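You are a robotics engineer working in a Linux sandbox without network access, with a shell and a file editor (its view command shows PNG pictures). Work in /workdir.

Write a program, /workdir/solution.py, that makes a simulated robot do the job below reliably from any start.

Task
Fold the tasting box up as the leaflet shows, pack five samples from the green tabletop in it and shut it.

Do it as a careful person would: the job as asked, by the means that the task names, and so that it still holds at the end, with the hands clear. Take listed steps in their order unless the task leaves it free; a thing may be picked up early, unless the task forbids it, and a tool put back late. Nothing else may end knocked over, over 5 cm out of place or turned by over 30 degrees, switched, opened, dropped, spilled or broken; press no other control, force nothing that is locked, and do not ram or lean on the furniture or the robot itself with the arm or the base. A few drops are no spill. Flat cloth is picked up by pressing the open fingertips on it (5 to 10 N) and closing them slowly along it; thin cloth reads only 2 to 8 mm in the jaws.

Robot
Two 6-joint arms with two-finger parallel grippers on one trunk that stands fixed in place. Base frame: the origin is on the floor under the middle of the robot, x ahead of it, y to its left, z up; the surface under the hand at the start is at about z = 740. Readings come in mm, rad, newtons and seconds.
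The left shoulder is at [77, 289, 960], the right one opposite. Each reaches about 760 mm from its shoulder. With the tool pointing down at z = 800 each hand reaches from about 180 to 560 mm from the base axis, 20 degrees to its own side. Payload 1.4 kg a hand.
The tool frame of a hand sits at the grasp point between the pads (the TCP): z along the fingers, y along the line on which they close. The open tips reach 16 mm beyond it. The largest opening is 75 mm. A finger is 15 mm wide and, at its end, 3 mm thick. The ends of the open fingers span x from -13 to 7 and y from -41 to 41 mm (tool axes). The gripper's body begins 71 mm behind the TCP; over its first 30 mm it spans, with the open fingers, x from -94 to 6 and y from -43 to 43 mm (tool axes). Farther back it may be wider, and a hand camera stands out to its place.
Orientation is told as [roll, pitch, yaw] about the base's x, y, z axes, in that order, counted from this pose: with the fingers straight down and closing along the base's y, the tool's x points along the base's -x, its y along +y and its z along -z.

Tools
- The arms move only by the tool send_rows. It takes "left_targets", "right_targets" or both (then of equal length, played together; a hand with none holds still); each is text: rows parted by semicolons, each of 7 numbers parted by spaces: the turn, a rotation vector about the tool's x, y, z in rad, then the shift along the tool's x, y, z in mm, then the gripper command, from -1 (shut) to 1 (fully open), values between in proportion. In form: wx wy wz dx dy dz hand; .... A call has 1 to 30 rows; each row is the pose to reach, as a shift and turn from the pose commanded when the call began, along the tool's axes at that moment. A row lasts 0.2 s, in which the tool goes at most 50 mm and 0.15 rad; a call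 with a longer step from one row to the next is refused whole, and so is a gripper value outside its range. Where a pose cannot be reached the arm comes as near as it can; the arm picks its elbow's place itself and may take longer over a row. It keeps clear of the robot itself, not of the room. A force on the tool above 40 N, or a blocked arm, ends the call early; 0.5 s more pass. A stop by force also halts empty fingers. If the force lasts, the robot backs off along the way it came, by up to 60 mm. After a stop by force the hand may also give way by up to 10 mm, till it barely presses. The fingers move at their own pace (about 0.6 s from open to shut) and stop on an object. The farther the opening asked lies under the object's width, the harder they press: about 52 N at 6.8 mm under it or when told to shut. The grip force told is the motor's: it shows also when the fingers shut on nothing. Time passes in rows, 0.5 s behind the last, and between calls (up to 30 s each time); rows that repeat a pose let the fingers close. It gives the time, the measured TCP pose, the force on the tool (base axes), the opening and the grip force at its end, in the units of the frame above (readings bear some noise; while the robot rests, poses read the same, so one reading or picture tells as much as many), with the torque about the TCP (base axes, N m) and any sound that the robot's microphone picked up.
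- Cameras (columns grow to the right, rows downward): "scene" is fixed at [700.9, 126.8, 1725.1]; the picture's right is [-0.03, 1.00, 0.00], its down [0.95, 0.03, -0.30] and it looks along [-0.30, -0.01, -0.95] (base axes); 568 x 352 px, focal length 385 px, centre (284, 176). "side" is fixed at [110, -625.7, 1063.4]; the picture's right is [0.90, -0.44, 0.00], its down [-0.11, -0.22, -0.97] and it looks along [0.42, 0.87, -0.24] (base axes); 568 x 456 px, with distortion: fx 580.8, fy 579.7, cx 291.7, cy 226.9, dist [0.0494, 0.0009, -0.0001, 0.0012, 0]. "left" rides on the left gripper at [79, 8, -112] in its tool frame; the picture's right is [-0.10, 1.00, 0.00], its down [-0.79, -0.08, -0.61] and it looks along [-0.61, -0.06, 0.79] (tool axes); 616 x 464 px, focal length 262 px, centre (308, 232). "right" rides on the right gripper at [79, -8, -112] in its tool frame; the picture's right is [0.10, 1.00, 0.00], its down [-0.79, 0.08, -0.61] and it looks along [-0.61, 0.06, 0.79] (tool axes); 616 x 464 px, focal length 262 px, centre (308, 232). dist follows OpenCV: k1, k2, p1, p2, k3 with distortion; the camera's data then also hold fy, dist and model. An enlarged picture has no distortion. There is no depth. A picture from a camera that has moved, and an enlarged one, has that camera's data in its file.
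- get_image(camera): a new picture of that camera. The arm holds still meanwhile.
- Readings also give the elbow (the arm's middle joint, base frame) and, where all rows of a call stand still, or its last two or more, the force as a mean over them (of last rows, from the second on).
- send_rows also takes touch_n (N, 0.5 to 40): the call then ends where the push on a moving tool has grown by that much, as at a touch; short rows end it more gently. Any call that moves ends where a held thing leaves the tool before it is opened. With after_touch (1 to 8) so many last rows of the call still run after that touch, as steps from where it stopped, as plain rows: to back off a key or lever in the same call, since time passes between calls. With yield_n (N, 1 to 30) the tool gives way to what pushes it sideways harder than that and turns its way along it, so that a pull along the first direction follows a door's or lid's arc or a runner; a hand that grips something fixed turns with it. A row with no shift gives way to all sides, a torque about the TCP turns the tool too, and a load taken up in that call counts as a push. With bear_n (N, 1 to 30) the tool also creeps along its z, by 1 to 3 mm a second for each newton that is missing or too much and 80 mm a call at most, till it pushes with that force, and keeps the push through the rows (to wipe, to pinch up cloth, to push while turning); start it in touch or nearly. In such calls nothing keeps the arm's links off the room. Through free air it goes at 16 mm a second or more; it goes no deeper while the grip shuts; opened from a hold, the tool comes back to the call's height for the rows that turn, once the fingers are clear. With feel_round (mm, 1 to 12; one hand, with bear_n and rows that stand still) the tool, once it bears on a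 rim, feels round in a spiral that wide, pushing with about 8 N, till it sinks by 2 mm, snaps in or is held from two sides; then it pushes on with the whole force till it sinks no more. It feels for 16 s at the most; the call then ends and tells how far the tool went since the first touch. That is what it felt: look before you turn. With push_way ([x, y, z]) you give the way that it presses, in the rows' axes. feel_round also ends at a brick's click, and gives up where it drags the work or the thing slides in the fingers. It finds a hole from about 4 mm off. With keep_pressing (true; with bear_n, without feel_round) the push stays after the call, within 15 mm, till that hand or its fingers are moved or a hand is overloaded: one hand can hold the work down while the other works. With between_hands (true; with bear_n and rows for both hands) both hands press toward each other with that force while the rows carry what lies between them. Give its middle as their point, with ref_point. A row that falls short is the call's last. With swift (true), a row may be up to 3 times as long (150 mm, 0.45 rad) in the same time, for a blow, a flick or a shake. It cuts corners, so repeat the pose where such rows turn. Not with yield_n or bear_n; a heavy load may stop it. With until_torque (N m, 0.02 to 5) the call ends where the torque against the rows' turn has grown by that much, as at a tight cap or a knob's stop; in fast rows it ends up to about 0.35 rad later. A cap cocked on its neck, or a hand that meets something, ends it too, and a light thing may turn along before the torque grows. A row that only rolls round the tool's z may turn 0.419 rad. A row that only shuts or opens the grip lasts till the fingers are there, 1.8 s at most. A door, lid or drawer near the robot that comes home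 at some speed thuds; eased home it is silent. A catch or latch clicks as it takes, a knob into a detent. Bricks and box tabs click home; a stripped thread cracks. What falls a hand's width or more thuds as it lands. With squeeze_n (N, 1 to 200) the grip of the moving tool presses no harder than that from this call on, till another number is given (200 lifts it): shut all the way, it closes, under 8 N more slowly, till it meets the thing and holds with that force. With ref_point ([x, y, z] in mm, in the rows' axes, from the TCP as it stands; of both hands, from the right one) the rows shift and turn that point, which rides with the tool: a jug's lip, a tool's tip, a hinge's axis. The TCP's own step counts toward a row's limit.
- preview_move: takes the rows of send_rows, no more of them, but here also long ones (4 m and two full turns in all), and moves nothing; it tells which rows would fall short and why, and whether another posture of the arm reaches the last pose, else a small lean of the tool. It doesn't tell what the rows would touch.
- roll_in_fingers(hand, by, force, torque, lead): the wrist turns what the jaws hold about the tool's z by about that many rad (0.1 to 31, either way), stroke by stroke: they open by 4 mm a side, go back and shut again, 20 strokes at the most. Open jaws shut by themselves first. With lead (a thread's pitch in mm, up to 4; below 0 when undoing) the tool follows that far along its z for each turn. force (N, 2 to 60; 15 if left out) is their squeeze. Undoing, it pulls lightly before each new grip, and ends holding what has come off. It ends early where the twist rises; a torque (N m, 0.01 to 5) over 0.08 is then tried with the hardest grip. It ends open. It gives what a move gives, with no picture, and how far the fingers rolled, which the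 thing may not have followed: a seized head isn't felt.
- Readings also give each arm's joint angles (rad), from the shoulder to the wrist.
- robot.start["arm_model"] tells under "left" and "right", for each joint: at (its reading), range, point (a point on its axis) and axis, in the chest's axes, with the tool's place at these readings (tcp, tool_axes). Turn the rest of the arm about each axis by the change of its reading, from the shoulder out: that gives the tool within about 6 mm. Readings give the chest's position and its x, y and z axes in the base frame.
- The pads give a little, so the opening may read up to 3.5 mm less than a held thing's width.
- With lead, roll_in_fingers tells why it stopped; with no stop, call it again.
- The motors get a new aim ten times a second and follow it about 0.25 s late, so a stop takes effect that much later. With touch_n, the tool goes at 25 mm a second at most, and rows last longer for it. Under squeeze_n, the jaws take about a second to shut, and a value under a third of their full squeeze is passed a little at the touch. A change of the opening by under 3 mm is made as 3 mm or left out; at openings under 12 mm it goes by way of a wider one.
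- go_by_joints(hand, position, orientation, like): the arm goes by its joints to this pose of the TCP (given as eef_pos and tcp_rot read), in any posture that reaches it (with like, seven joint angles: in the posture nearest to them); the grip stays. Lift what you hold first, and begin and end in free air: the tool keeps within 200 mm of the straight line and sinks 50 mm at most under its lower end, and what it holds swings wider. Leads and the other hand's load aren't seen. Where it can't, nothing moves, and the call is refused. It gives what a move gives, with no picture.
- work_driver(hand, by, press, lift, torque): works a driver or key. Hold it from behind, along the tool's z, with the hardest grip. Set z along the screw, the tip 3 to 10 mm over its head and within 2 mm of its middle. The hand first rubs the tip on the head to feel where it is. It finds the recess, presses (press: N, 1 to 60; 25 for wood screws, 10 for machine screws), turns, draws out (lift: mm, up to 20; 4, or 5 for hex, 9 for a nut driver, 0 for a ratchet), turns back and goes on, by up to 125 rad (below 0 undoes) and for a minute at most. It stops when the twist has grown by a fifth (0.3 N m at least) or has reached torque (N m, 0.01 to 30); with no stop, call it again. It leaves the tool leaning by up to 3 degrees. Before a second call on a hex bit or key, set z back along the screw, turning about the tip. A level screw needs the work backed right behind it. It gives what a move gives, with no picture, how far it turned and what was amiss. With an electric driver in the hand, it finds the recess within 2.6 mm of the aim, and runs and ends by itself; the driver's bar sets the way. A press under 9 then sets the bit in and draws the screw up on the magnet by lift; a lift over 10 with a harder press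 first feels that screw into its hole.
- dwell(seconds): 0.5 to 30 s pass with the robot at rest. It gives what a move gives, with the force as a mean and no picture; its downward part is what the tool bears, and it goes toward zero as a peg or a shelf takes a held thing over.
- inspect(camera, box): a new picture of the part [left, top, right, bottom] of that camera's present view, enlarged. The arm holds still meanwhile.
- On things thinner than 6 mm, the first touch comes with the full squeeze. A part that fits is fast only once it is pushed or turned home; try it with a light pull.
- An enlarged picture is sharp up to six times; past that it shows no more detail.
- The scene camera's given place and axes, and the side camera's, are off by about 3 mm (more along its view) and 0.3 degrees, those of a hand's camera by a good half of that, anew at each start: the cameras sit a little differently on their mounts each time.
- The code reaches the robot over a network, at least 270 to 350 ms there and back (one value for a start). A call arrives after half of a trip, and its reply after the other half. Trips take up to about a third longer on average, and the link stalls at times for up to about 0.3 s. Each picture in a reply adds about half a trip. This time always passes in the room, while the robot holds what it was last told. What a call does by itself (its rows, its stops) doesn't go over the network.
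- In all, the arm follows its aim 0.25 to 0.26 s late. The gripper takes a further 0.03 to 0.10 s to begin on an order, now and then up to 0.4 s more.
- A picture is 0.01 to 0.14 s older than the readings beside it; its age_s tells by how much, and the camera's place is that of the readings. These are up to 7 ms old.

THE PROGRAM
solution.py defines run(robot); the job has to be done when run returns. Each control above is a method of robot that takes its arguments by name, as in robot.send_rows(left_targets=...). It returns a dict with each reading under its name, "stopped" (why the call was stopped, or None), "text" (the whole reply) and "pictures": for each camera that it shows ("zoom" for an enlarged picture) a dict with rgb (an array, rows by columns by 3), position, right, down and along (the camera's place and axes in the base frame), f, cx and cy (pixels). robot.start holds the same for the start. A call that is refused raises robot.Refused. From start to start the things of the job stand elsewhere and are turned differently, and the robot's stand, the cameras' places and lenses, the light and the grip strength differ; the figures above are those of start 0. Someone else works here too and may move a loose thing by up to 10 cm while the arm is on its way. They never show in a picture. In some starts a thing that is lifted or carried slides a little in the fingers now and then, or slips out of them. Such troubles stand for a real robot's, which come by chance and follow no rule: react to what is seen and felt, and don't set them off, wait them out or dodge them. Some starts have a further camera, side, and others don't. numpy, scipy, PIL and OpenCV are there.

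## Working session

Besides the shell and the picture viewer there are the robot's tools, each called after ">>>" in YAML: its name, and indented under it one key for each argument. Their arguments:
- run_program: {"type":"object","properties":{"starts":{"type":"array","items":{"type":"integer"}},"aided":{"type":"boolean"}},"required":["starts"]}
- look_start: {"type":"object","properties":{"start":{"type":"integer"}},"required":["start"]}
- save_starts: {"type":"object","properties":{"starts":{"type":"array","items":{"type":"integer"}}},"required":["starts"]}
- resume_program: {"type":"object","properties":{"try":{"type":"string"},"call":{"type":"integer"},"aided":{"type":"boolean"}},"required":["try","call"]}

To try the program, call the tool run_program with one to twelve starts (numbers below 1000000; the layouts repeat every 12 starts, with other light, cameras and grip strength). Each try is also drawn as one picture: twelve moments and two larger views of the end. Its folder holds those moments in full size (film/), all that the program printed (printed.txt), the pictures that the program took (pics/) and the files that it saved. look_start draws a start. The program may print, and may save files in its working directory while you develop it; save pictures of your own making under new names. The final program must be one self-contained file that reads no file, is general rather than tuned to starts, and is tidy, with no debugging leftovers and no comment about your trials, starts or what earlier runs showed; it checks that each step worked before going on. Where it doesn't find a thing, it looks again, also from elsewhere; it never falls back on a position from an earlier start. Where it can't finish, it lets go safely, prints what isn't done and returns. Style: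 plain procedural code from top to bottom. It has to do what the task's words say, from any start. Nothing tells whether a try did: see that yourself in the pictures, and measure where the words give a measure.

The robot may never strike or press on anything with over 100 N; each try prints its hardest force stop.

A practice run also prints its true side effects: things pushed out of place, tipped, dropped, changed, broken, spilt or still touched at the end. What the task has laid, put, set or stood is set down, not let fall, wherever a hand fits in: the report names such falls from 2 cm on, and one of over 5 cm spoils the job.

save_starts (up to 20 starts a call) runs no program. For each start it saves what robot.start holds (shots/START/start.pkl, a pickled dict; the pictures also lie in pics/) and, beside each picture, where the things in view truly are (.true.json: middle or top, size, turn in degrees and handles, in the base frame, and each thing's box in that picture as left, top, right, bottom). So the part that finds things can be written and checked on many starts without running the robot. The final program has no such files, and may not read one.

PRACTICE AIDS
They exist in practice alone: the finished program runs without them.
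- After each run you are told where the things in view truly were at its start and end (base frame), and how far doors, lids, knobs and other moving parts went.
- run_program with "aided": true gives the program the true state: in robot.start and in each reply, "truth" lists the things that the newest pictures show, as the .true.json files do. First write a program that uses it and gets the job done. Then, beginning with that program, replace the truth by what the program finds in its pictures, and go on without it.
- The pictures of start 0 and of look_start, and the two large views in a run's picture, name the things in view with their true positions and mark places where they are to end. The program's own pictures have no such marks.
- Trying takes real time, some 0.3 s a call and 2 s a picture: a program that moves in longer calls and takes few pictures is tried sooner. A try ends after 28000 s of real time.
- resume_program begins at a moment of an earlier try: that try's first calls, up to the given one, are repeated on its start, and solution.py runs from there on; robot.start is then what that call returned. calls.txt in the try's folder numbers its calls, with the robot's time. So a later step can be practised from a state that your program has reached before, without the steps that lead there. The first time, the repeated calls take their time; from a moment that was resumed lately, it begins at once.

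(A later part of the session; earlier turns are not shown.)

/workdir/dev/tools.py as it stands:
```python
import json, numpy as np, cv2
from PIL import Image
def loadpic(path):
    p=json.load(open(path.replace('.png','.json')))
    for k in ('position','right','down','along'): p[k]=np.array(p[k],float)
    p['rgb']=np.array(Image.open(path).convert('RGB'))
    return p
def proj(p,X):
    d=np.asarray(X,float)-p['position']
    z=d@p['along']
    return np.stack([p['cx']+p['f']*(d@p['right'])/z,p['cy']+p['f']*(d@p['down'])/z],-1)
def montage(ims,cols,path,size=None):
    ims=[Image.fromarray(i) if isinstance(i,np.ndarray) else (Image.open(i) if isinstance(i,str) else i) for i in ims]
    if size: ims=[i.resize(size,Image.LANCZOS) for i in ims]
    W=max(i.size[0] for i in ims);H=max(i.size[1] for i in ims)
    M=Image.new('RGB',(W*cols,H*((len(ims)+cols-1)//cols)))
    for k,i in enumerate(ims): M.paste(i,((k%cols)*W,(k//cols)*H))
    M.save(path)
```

View /tmp/m.png

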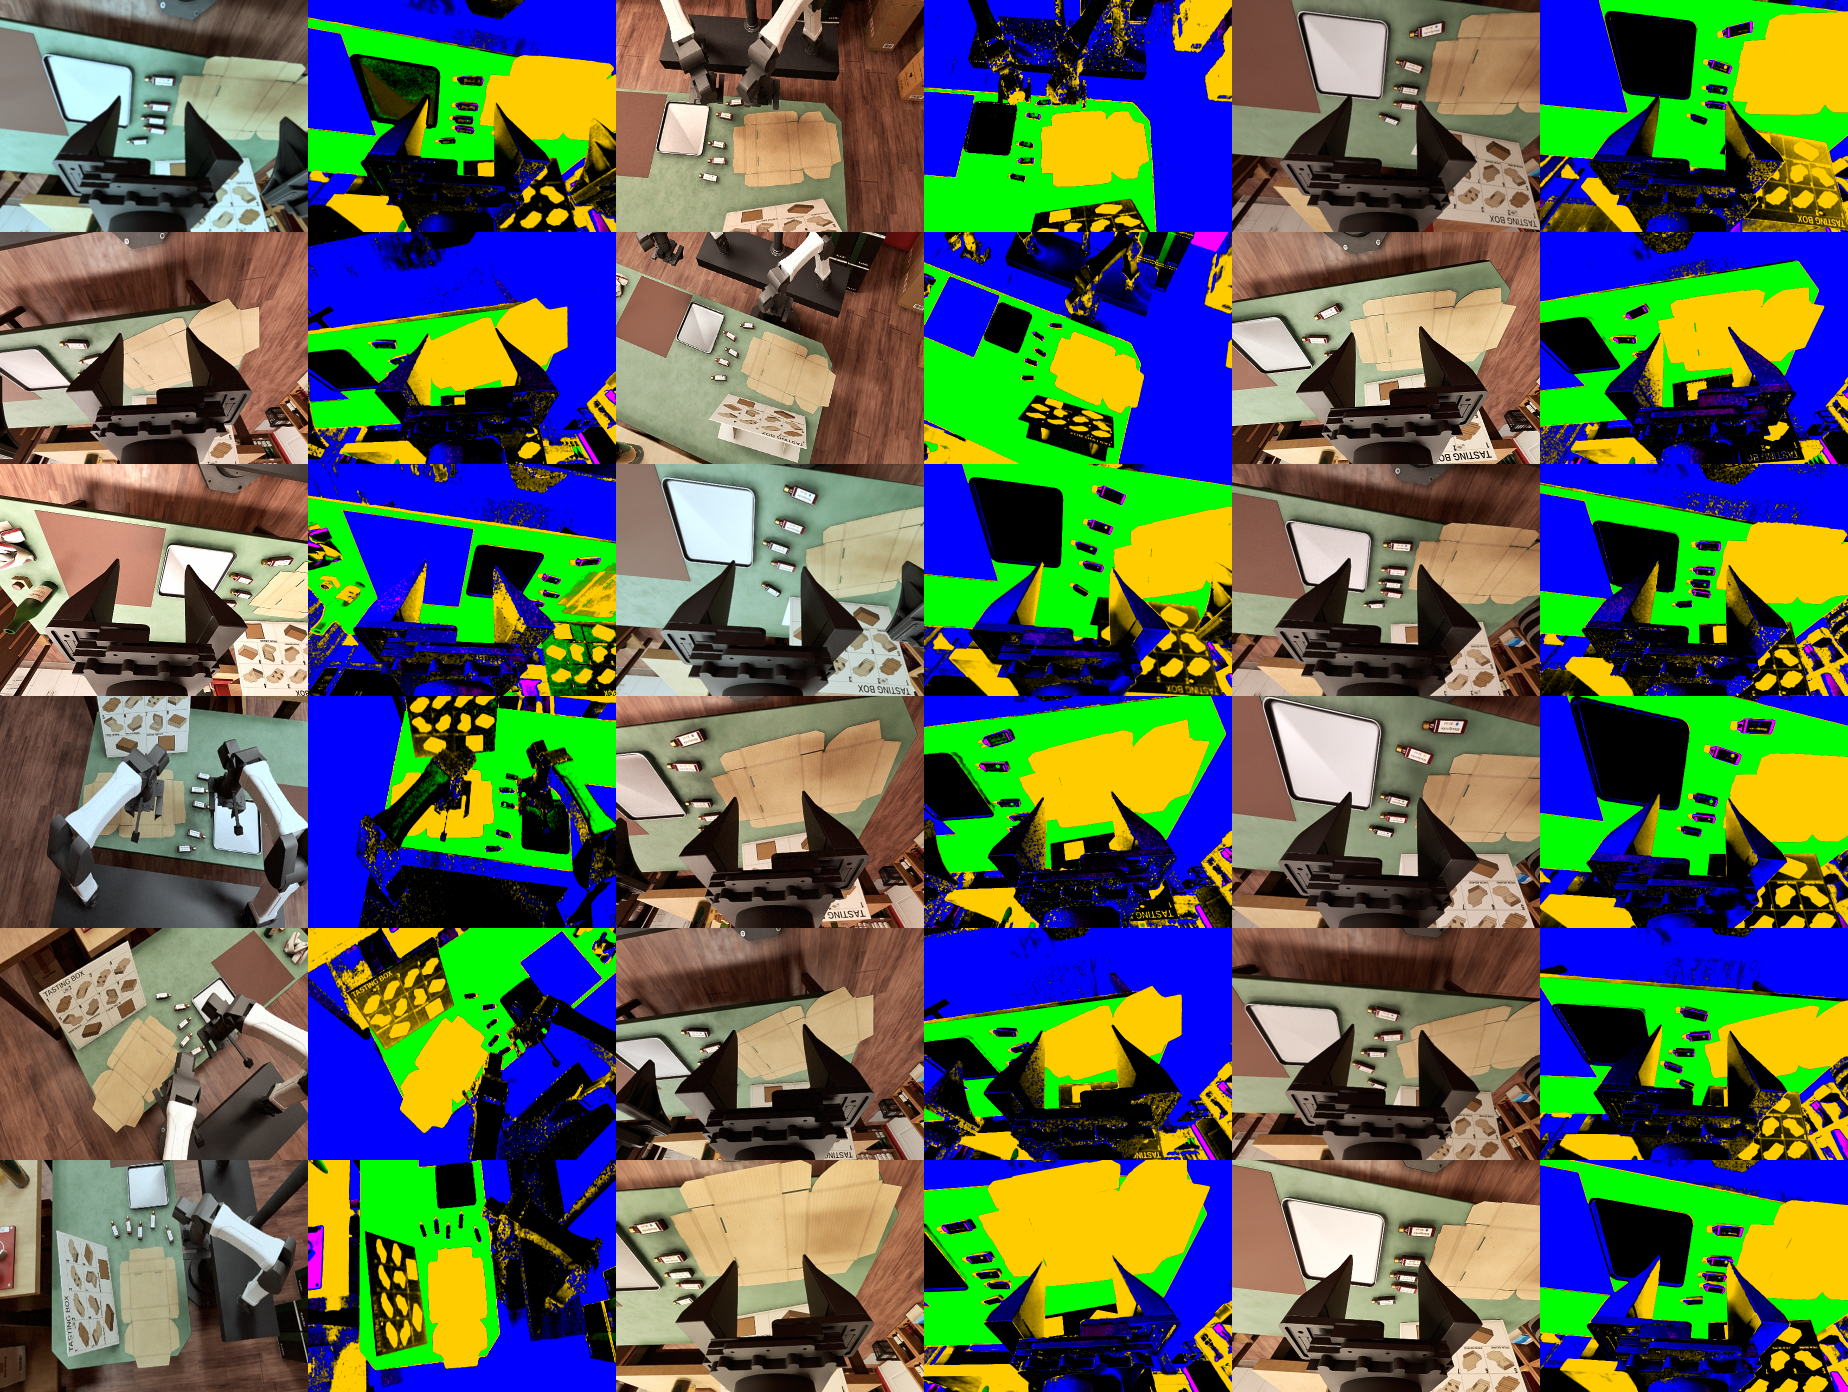

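```bash
cd /workdir; ls; ls dev dev/final; cat dev/final/a_kin.py; cat dev/final/b_box.py
```

```text
__pycache__
b.sh
dev
mm.sh
pics
runs
shots
solution.py
start0
dev:
boxmodel.py
dry.py
exp_a.py
exp_c.py
exp_id.py
fin.py
final
fit0.py
fold1.py
fold2.py
kin.py
move0.py
move1.py
move2.py
shape.py
tools.py

dev/final:
a_kin.py
b_box.py
c_vision.py
"""Folds the tasting box as its leaflet shows, packs five samples in it and shuts it.

Lengths are in mm. The box's frame has its origin under the middle of its floor, u along the front wall
(the 'near' end at -u, the 'far' end at +u), v from the front wall toward the lid, and z up.
"""
from types import SimpleNamespace

import cv2
import numpy as np
from scipy import ndimage
from scipy.optimize import least_squares
from scipy.spatial.transform import Rotation

L, R = 'left', 'right'
SIGN = {L: 1.0, R: -1.0}
TABLE = 740.0
S = SimpleNamespace()


class Stuck(Exception):
    """A step that could not be done."""


# ---------------------------------------------------------------- poses

DOWN = np.diag([-1.0, 1.0, -1.0])
X, Y, Z = np.eye(3)


def pose(turn=None, place=(0, 0, 0)):
    T = np.eye(4)
    if turn is not None:
        T[:3, :3] = turn
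    T[:3, 3] = place
    return T


def shift(*by):
    return pose(None, np.hstack(by))


def inv(T):
    return pose(T[:3, :3].T, -T[:3, :3].T @ T[:3, 3])


def apply(T, points):
    return np.asarray(points, float) @ T[:3, :3].T + T[:3, 3]


def rot(axis, rad):
    x, y, z = axis
    K = np.array([[0, -z, y], [z, 0, -x], [-y, x, 0]])
    return np.eye(3) + np.sin(rad) * K + (1 - np.cos(rad)) * K @ K


def turn_about(point, axis, degrees):
    turn = rot(axis, np.radians(degrees))
    return pose(turn, point - turn @ point)


def from_vector(x):
    return pose(Rotation.from_rotvec(x[:3]).as_matrix(), x[3:6])


def turn_vector(T):
    return Rotation.from_matrix(T[:3, :3]).as_rotvec()


def blend(A, B, part, at=(0, 0, 0)):
    """The pose that far from A to B, with the tool's point `at` on a straight line."""
    turn = A[:3, :3] @ Rotation.from_rotvec(turn_vector(inv(A) @ B) * part).as_matrix()
    return pose(turn, (1 - part) * apply(A, at) + part * apply(B, at) - turn @ at)


def steps(A, B, mm, rad):
    D = inv(A) @ B
    return int(max(1, np.ceil(np.linalg.norm(D[:3, 3]) / mm), np.ceil(np.linalg.norm(turn_vector(D)) / rad)))


# ---------------------------------------------------------------- the arms

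JOINT_LOW = np.array([-2.583, -1.536, 0.035, -1.536, 0.035, -2.059])
JOINT_HIGH = np.array([3.019, 2.059, 3.054, 1.536, 3.107, 2.059])
JOINT_ZERO = np.array([0, 0, np.pi / 2, 0, np.pi / 2, 0])
JOINT_PLACES = np.array([[0, 0, 0], [20, 0, 0], [20, 0, 264], [265, 0, 324], [339, 0, 324], [339, 0, 324.0]])
TOOL_AT_ZERO = pose(rot(Y, np.pi / 2), (505.3, 0, 280))
LINK_KG = np.array([0, 1.47, 0.98, 0.47, 0.4, 0.7])


def arm_base(hand):
    return np.array([60, 300 * SIGN[hand], 960])


def chain(hand, q):
    """The tool's pose for these joint angles, and a point and the direction of each joint's axis."""
    s = SIGN[hand]
    T, places, axes = shift(arm_base(hand)), [], []
    for place, axis, rad in zip(JOINT_PLACES, (-s * Z, Y, Y, Y, s * Z, -s * X), q - JOINT_ZERO):
        places.append(apply(T, place))
        axes.append(T[:3, :3] @ axis)
        T = T @ turn_about(place, axis, np.degrees(rad))
    return T @ TOOL_AT_ZERO, np.array(places), np.array(axes)


def jacobian(hand, q):
    T, places, axes = chain(hand, q)
    return np.vstack([np.cross(axes, T[:3, 3] - places).T, axes.T])


def weight_torques(hand, q):
    T, places, axes = chain(hand, q)
    middles = np.vstack([places[0], (places[1:4] + places[2:5]) / 2, places[4] + np.outer([10, 80], T[:3, 2])])
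    levers = np.cumsum((LINK_KG[:, None] * middles)[::-1], 0)[::-1] - np.cumsum(LINK_KG[::-1])[::-1, None] * places
    return (np.cross(levers, -9.81e-3 * Z) * axes).sum(1)


def solve_joints(hand, T):
    """Elbow-up joint angles for a tool pose, and how far (rad, or mm / 100) they stay within the arm's limits."""
    s = SIGN[hand]
    wrist = T[:3, 3] - 166.3 * T[:3, 2] - 44 * T[:3, 0] - arm_base(hand)
    bearing = np.arctan2(wrist[1], wrist[0])
    turn = rot(Z, -bearing) @ T[:3, :3]
    swing = np.arcsin(np.clip(turn[1, 2], -1, 1))
    pitch = (np.arctan2(-turn[2, 2], turn[0, 2]) + np.pi / 2) % (2 * np.pi) - np.pi / 2
    x = rot(Z, -swing) @ rot(Y, -pitch) @ turn[:, 0]
    out, up = np.hypot(*wrist[:2]) - 20 - 74 * np.cos(pitch), wrist[2] + 74 * np.sin(pitch)
    upper, fore, span = 264.0, np.hypot(245, 60), np.hypot(out, up)
    bend = np.arccos(np.clip((span ** 2 - upper ** 2 - fore ** 2) / (2 * upper * fore), -1, 1))
    shoulder = np.arctan2(out, up) - np.arctan2(fore * np.sin(bend), upper + fore * np.cos(bend))
    elbow = bend + np.arctan2(60, 245)
    q = np.array([-s * bearing, shoulder, elbow, pitch - shoulder - elbow + np.pi / 2, np.pi / 2 + s * swing,
                  -s * np.arctan2(x[1], -x[2])])
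    return q, min((q - JOINT_LOW).min(), (JOINT_HIGH - q).min(), (upper + fore - span) / 100)


# What sets the true hand apart from its reading, in mrad and mm: joint offsets, sag per N m of weight,
# backlash, the place of the arm's base, and the camera's place on its mount.
USUAL_ERRORS = np.array([0] * 6 + [0, 1, 1, 8, 15, 0] + [-3, -1.5, -1, -1, -1, -1] + [0] * 12, float)
ERROR_SPREAD = np.array([25] * 6 + [0.01, 1.5, 1.5, 10, 15, 0.01] + [1.5] * 6 + [20] * 3 + [8] * 3 + [3] * 3 + [1.7] * 3)


def true_tool(hand, q, drag=0, errors=None):
    """Where the tool truly is at these joint readings; drag (-1 to 1) is the way each motor last pulled."""
    e = S.errors[hand] if errors is None else errors
    T = chain(hand, q + (e[:6] + e[6:12] * weight_torques(hand, q) + e[12:18] * drag) / 1000)[0]
    return shift(arm_base(hand)) @ from_vector(np.r_[e[18:21] / 1000, e[21:24]]) @ shift(-arm_base(hand)) @ T


def joints_for(hand, T):
    """The joint readings at which the tool truly has this pose, and their margin."""
    aim = T
    for _ in range(2):
        aim = aim @ inv(true_tool(hand, solve_joints(hand, aim)[0])) @ T
    return solve_joints(hand, aim)


def read_pose(reply, hand):
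    turn = Rotation.from_euler('xyz', reply[hand + '_tcp_rot']).as_matrix() @ DOWN
    return pose(turn, reply[hand + '_eef_pos'])
# ---------------------------------------------------------------- the box and the samples

CARD = 3.0
NEAR, FAR = -1, 1
END = {NEAR: 'near', FAR: 'far'}
SIDE_U, SIDE_HEIGHT, EAR_V, WALL_V, LID_V, FLAP_V = 96.5, 51.0, 73.3, 76.5, 127.7, 270.2


def mirrored(points):
    return points + [(-u, v) for u, v in points[::-1]]


def make_panels():
    """name: (parent, a point of the crease, the crease's axis, outline), in the flat blank."""
    panels = {
        'floor': (None, None, None, mirrored([(96.5, -76.5), (96.5, 76.5)])),
        'front': ('floor', -WALL_V * Y, -X, mirrored([(96.5, -76.5), (97.6, -82), (97.6, -127.5)])),
        'top': ('front', -127.5 * Y, -X, mirrored([(93.6, -127.5), (93.6, -134.3)])),
        'inner': ('top', -134.3 * Y, -X, mirrored([(93.5, -134.3), (90.7, -182.5), (70.5, -182.5), (68.8, -185.4),
                                                   (37.2, -185.4), (35.5, -182.5)])),
        'back': ('floor', WALL_V * Y, X, mirrored([(96.3, 76.5), (96.3, 127.7)])),
        'lid': ('back', LID_V * Y, X, mirrored([(92.2, 127.7), (92.2, 270.2)])),
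        'flap': ('lid', FLAP_V * Y, X, mirrored([(86.8, 270.2), (75.3, 312.4)])),
    }
    side = np.array([(96.5, -73.3), (147.3, -73.3), (147.3, 73.3), (96.5, 73.3)])
    ear = np.array([(99.5, 73.3), (145.3, 73.3), (145.3, 112.5), (135.2, 131.8), (99.5, 131.8)])
    wing = np.array([(92.2, 134), (100.5, 135.5), (109, 141), (117.5, 151), (126, 164), (134.6, 180.7),
                     (134.6, 246.7), (92.2, 263)])
    for s, end in END.items():
        panels[end + ' side'] = ('floor', s * SIDE_U * X, -s * Y, side * (s, 1))
        panels[end + ' front ear'] = (end + ' side', -EAR_V * Y, -X, ear * (s, -1))
        panels[end + ' back ear'] = (end + ' side', EAR_V * Y, X, ear * (s, 1))
        panels[end + ' wing'] = ('lid', s * 92.2 * X, -s * Y, wing * (s, 1))
    return panels


PANELS = make_panels()
PLACE = ('x', 'y', 'yaw')


def frame_of(thing):
    """The frame of a box or sample, given as a dict of x, y, yaw and perhaps z, tilt and roll (degrees)."""
    turn = rot(Z, np.radians(thing['yaw'])) @ rot(X, np.radians(thing.get('tilt', 0)))
    turn = turn @ rot(Y, np.radians(thing.get('roll', 0)))
    return pose(turn, (thing['x'], thing['y'], TABLE + thing.get('z', 0)))


def panel_frames(box):
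    """Each panel's frame; the box's dict also holds the creases' angles under the panels' names."""
    frames = {'floor': frame_of(box) @ shift(0, 0, CARD / 2)}
    for name, (parent, point, axis, _) in PANELS.items():
        if parent:
            frames[name] = frames[parent] @ turn_about(point, axis, box.get(name, 0))
    return frames


def make_shape(plates, frames, is_thing, is_ground):
    """A thing made of plates (part, outline, lowest z, highest z), with points on their edges and inside them."""
    layers, rim, inside = [], [], []
    names = list(dict.fromkeys(plate[0] for plate in plates))
    for name, outline, low, high in plates:
        part, outline = names.index(name), np.array(outline, float)
        following = np.roll(outline, -1, 0)
        edges = [(np.r_[a, z], np.r_[b, z]) for z in (low, high) for a, b in zip(outline, following)]
        layers += [(part, np.c_[outline, [z] * len(outline)]) for z in np.linspace(low, high, 2 + int(high - low) // 2)]
        for a, b in edges:
            length = np.linalg.norm(b - a)
            count = int(length / 5)
            rim += [np.r_[part, a + (b - a) * (k + 0.5) / count, (b - a) / length] for k in range(count)]
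        pitch = max(6.0, np.ptp(outline, axis=0).min() / 5)
        grid = [np.arange(a + pitch / 2, b, pitch) for a, b in zip(outline.min(0), outline.max(0))]
        inside += [(part, u, v, (low + high) / 2) for u in grid[0] for v in grid[1]
                   if cv2.pointPolygonTest(outline.astype(np.float32), (u, v), False) > 0]
    return SimpleNamespace(names=names, frames=frames, layers=layers, rim=np.array(rim), inside=np.array(inside),
                           is_thing=is_thing, is_ground=is_ground)


BOX = make_shape([(name, panel[3], -CARD / 2, CARD / 2) for name, panel in PANELS.items()], panel_frames,
                 lambda view: view.card, lambda view: view.green + view.wood)
SAMPLE = make_shape([('body', mirrored([(11.5, -19), (11.5, 41)]), 1, 21), ('body', mirrored([(6, -42), (6, -19)]), 6, 16)],
                    lambda sample: {'body': frame_of(sample)}, lambda view: 1 - view.green, lambda view: view.green)


def placed(shape, thing, rows):
    """Points of the shape, given as rows of (part, u, v, z), in the base frame."""
    frames = shape.frames(thing)
    T = np.array([frames[name] for name in shape.names])[rows[:, 0].astype(int)]
    return np.einsum('nij,nj->ni', T[:, :3, :3], rows[:, 1:4]) + T[:, :3, 3]
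```

```bash
cd /workdir; cat dev/final/c_vision.py; cat dev/fin.py
```

```text
# ---------------------------------------------------------------- pictures

def ramp(x, low, high):
    return np.clip((x - low) / (high - low), 0, 1)


def log_colours(rgb):
    rgb = cv2.GaussianBlur(rgb.astype(np.float32), (0, 0), 0.8) + 4
    return np.log(rgb[..., :2] / rgb[..., 1:]), rgb.max(2)


def colour_cast(rgb):
    """The colour that this camera gives to grey: the point from which green, card and wood fan out."""
    colours, brightness = log_colours(rgb)
    counts = np.histogram2d(*colours[brightness > 50].T, bins=200, range=[(-1, 1)] * 2)[0]
    a, b = np.meshgrid(*[np.linspace(-0.6, 0.6, 121)] * 2, indexing='ij')
    hue, depth = np.degrees(np.arctan2(b, a)), np.hypot(a, b)
    fan = np.exp(-((a - 0.03) ** 2 + (b - 0.03) ** 2) / 0.003) - 0.5 * ((hue > 145) | (hue < 5)) * ramp(depth, 0.03, 0.1)
    for way, low, high in ((122, 0.12, 0.35), (59, 0.22, 0.55), (30, 0.25, 0.6)):
        fan += np.exp(-(depth * np.radians(hue - way) / 0.04) ** 2) * (depth > low) * (depth < high)
    score = cv2.filter2D(np.sqrt(counts), -1, fan, borderType=cv2.BORDER_CONSTANT)[60:140, 60:140]
    return (np.array(np.unravel_index(score.argmax(), score.shape)) - 39.5) / 100


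def make_view(picture, cast):
    """A picture with its camera's pose, and how much each pixel looks like card, tabletop, wood and a sample's red."""
    rgb, f, centre = picture['rgb'], picture['f'], np.array([picture['cx'], picture['cy']]) - 0.5
    if picture.get('dist') is not None:
        lens, plain = (np.array([[f, 0, centre[0]], [0, fy, centre[1]], [0, 0, 1]]) for fy in (picture['fy'], f))
        rgb = cv2.undistort(rgb, lens, np.array(picture['dist'], float), None, plain)
    colours, brightness = log_colours(rgb)
    colours -= cast.astype(np.float32)
    hue = np.degrees(np.arctan2(colours[..., 1], colours[..., 0]))
    depth = np.linalg.norm(colours, axis=2)

    def like(a, b, c, d, least):
        return ramp(hue, a, b) * ramp(hue, d, c) * ramp(depth, least, 2 * least) * ramp(brightness, 22, 45)

    turn = Rotation.from_matrix(np.c_[picture['right'], picture['down'], picture['along']]).as_matrix()
    return SimpleNamespace(camera=pose(turn, picture['position']), f=f, centre=centre, colours=colours,
                           card=like(40, 48, 82, 94, 0.08), green=like(86, 98, 150, 170, 0.045),
                           wood=like(8, 16, 36, 44, 0.1), red=like(-20, -10, 12, 20, 0.3))


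def project(view, points):
    """Pixels of points in the base frame; those behind the camera fall far outside the picture."""
    p = apply(inv(view.camera), points)
    return np.where(p[..., 2:] > 5, view.centre + view.f * p[..., :2] / np.maximum(p[..., 2:], 5), -9999.0)


def values(image, pixels):
    return ndimage.map_coordinates(image, [pixels[..., 1], pixels[..., 0]], order=1)


def silhouette(view, shape, thing, scale=2):
    mask = np.zeros([int(scale * n) for n in view.card.shape], np.uint8)
    frames = shape.frames(thing)
    for part, outline in shape.layers:
        p = apply(inv(view.camera) @ frames[shape.names[part]], outline)
        if p[:, 2].min() < 10:
            cut = []
            for a, b in zip(p, np.roll(p, -1, 0)):
                cut += [a] * bool(a[2] >= 10)
                if (a[2] >= 10) != (b[2] >= 10):
                    cut.append(a + (b - a) * (10 - a[2]) / (b[2] - a[2]))
            p = np.array(cut)
        if len(p):
            pixels = (view.centre + view.f * p[:, :2] / p[:, 2:] + 0.5) * scale - 0.5
            cv2.fillPoly(mask, [np.round(pixels * 8).astype(np.int32)], 1, shift=3)
    return mask


def outline_points(view, shape, thing):
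    """The shape's rim points that lie on its outline in this view, their pixels and their outward directions."""
    rim = shape.rim
    pixels = project(view, placed(shape, thing, rim))
    along = project(view, placed(shape, thing, rim[:, :4] + np.c_[0 * rim[:, 0], rim[:, 4:]])) - pixels
    length = np.linalg.norm(along, axis=1)
    normals = along[:, ::-1] * (1, -1) / np.maximum(length, 1e-6)[:, None]
    probes = pixels[:, None] + np.array([-4, -1.5, 1.5, 3, 5, -3, -5])[:, None] * normals[:, None]
    covered = values(silhouette(view, shape, thing), (probes + 0.5) * 2 - 0.5) > 0
    plus = covered[:, :2].all(1) & ~covered[:, 2:5].any(1)
    minus = covered[:, 2:4].all(1) & ~covered[:, [1, 5, 6]].any(1)
    in_picture = ((pixels > 6) & (pixels < np.array(view.card.shape[::-1]) - 7)).all(1)
    keep = (plus | minus) & in_picture & (length > 0.1)
    return rim[keep], pixels[keep], (normals * np.where(plus, 1, -1)[:, None])[keep]


def find_edges(view, shape, thing, reach):
    """For points of the outline: where the thing meets the ground, within `reach` pixels across the outline."""
    rim, pixels, normals = outline_points(view, shape, thing)
    offsets = np.arange(-reach - 4, reach + 4.1, 0.5)
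    lines = pixels[:, None] + offsets[:, None] * normals[:, None]
    within = ndimage.uniform_filter1d(values(shape.is_thing(view), lines), 5, axis=1)[:, 2:-14]
    beyond = ndimage.uniform_filter1d(values(shape.is_ground(view), lines), 5, axis=1)[:, 14:-2]
    score = within * beyond * (1 - 0.3 * np.abs(offsets[8:-8]) / reach)
    score = ndimage.gaussian_filter1d(score, 2, axis=1)
    best, rows = score.argmax(1), np.arange(len(rim))[:, None]
    window = lines[rows, best[:, None] + np.arange(17)]
    colours = np.stack([values(view.colours[..., k], window) for k in (0, 1)], -1)
    inner, outer = colours[:, :3].mean(1, keepdims=True), colours[:, -3:].mean(1, keepdims=True)
    share = np.clip(((colours - outer) * (inner - outer)).sum(2) / (((inner - outer) ** 2).sum(2) + 1e-6), 0, 1)
    edge = offsets[best + 8] + (share.sum(1) - 8.5) / 2
    found = score.max(1, initial=0) > 0.35
    return rim[found], normals[found], (pixels + edge[:, None] * normals)[found]


def refine(views, shape, thing, spread, reaches=(16, 10, 6, 4, 3)):
    """Fits the entries of `thing` named in `spread` (how far each may be off) to its outline. Also their covariance."""
    names, thing = list(spread), dict(thing)
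    prior, weights = np.array([thing.get(name, 0.0) for name in names]), 1 / np.array(list(spread.values())) ** 2
    x = prior.copy()
    for reach in reaches:
        edges = [find_edges(view, shape, thing, reach) for view in views]

        def misses(x):
            guess = {**thing, **dict(zip(names, x))}
            return np.concatenate([((project(view, placed(shape, guess, rim)) - goals) * normals).sum(1)
                                   for view, (rim, normals, goals) in zip(views, edges)])

        miss = misses(x)
        J = np.array([(misses(x + 0.01 * step) - miss) / 0.01 for step in np.eye(len(x))]).T
        change = np.zeros(len(x))
        for scale in np.geomspace(reach, max(0.7, reach / 5), 6):
            w = 0.25 / (1 + ((miss + J @ change) / scale) ** 2) ** 2
            information = J.T @ (w[:, None] * J) + np.diag(weights)
            change = -np.linalg.solve(information, J.T @ (w * miss) + weights * (x - prior))
        x = x + change
        thing.update(zip(names, x.tolist()))
    return thing, np.linalg.inv(information)


def agreement(views, shape, thing):
    """How many points of the outline the pictures bear out, and how many they contradict."""
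    good = bad = 0
    for view in views:
        _, pixels, normals = outline_points(view, shape, thing)
        own, ground = shape.is_thing(view), shape.is_ground(view)
        within, beyond = pixels - 3.5 * normals, pixels + 3.5 * normals
        good += ((values(own, within) > 0.5) & (values(ground, beyond) > 0.5)).sum()
        bad += ((values(ground, within) > 0.5) | ((values(view.card, beyond) > 0.5) & (shape is BOX))).sum()
    return int(good), int(bad)


def search(views, shape, thing, mm, degrees):
    """The place within that distance and turn at which the thing covers most of its colour and least of the ground."""
    evidence = [ndimage.uniform_filter(shape.is_thing(view) - 1.5 * shape.is_ground(view), 5) for view in views]
    thing = dict(thing)
    while True:
        count = int(np.clip(mm / 12, 4, 20))
        grid = np.stack(np.meshgrid(*[np.linspace(-mm, mm, 2 * count + 1)] * 2, [0]), -1).reshape(-1, 3)
        best = []
        for yaw in thing['yaw'] + np.linspace(-degrees, degrees, 2 * int(np.clip(degrees / 6, 3, 30)) + 1):
            points = placed(shape, {**thing, 'yaw': yaw}, shape.inside)[None] + grid[:, None]
            score = sum(values(e, project(view, points)).sum(1) for view, e in zip(views, evidence))
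            score -= np.linalg.norm(grid, axis=1) / 50 + abs(yaw - thing['yaw']) / 20
            best.append((score.max(), yaw, *grid[score.argmax()]))
        _, thing['yaw'], dx, dy, _ = max(best)
        thing['x'] += dx
        thing['y'] += dy
        if mm < 25:
            return thing
        mm, degrees = 20, 6


def scan(views, box, name, angles):
    """The angle of this crease at which the box's silhouette fits the pictures best."""
    evidence = [cv2.resize(view.card - view.green - view.wood, None, fx=0.5, fy=0.5, interpolation=cv2.INTER_AREA)
                for view in views]

    def score(angle):
        masks = [silhouette(view, BOX, {**box, name: angle}, 0.5) for view in views]
        covered = sum((e[:len(m), :m.shape[1]] * m).sum() for e, m in zip(evidence, masks))
        return covered - abs(angle - box.get(name, 0)) / 2

    return float(max(angles, key=score))
# loads the final program's pieces into the caller's namespace, plus offline helpers
import glob,pickle,json,sys,time
for f in sorted(glob.glob('/workdir/dev/final/[a-z]_*.py')): exec(compile(open(f).read(),f,'exec'))
exec(open('/workdir/dev/tools.py').read())
np.set_printoptions(precision=2,suppress=True,linewidth=200)
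def shot(n):
    s=pickle.load(open(f'/workdir/shots/{n}/start.pkl','rb'))
    tr=[x for f in glob.glob(f'/workdir/shots/{n}/pics/*.true.json') for x in (lambda j:j if isinstance(j,list) else j.get('things',j))(json.load(open(f)))]
    b=[x for x in tr if x['name']=='tasting box'][0]
    return s,dict(x=b['centre'][0],y=b['centre'][1],yaw=b['yaw']),sorted({(*x['centre'][:2],x['yaw']) for x in tr if x['name']=='sample'})
def draw(rgb,view,shape,thing,k=1):
    I=cv2.resize(rgb,None,fx=k,fy=k,interpolation=cv2.INTER_CUBIC)
    for p in outline_points(view,shape,thing)[1]: cv2.circle(I,tuple(int(round(((c+.5)*k-.5)*8)) for c in p),6,(0,0,255),-1,cv2.LINE_AA,3)
    for p in find_edges(view,shape,thing,3)[2]: cv2.circle(I,tuple(int(round(((c+.5)*k-.5)*8)) for c in p),5,(255,0,0),-1,cv2.LINE_AA,3)
    return I
def classes(v): return (np.dstack([v.card+v.red,v.green+v.card*.8,v.wood+v.red]).clip(0,1)*255).astype(np.uint8)
```

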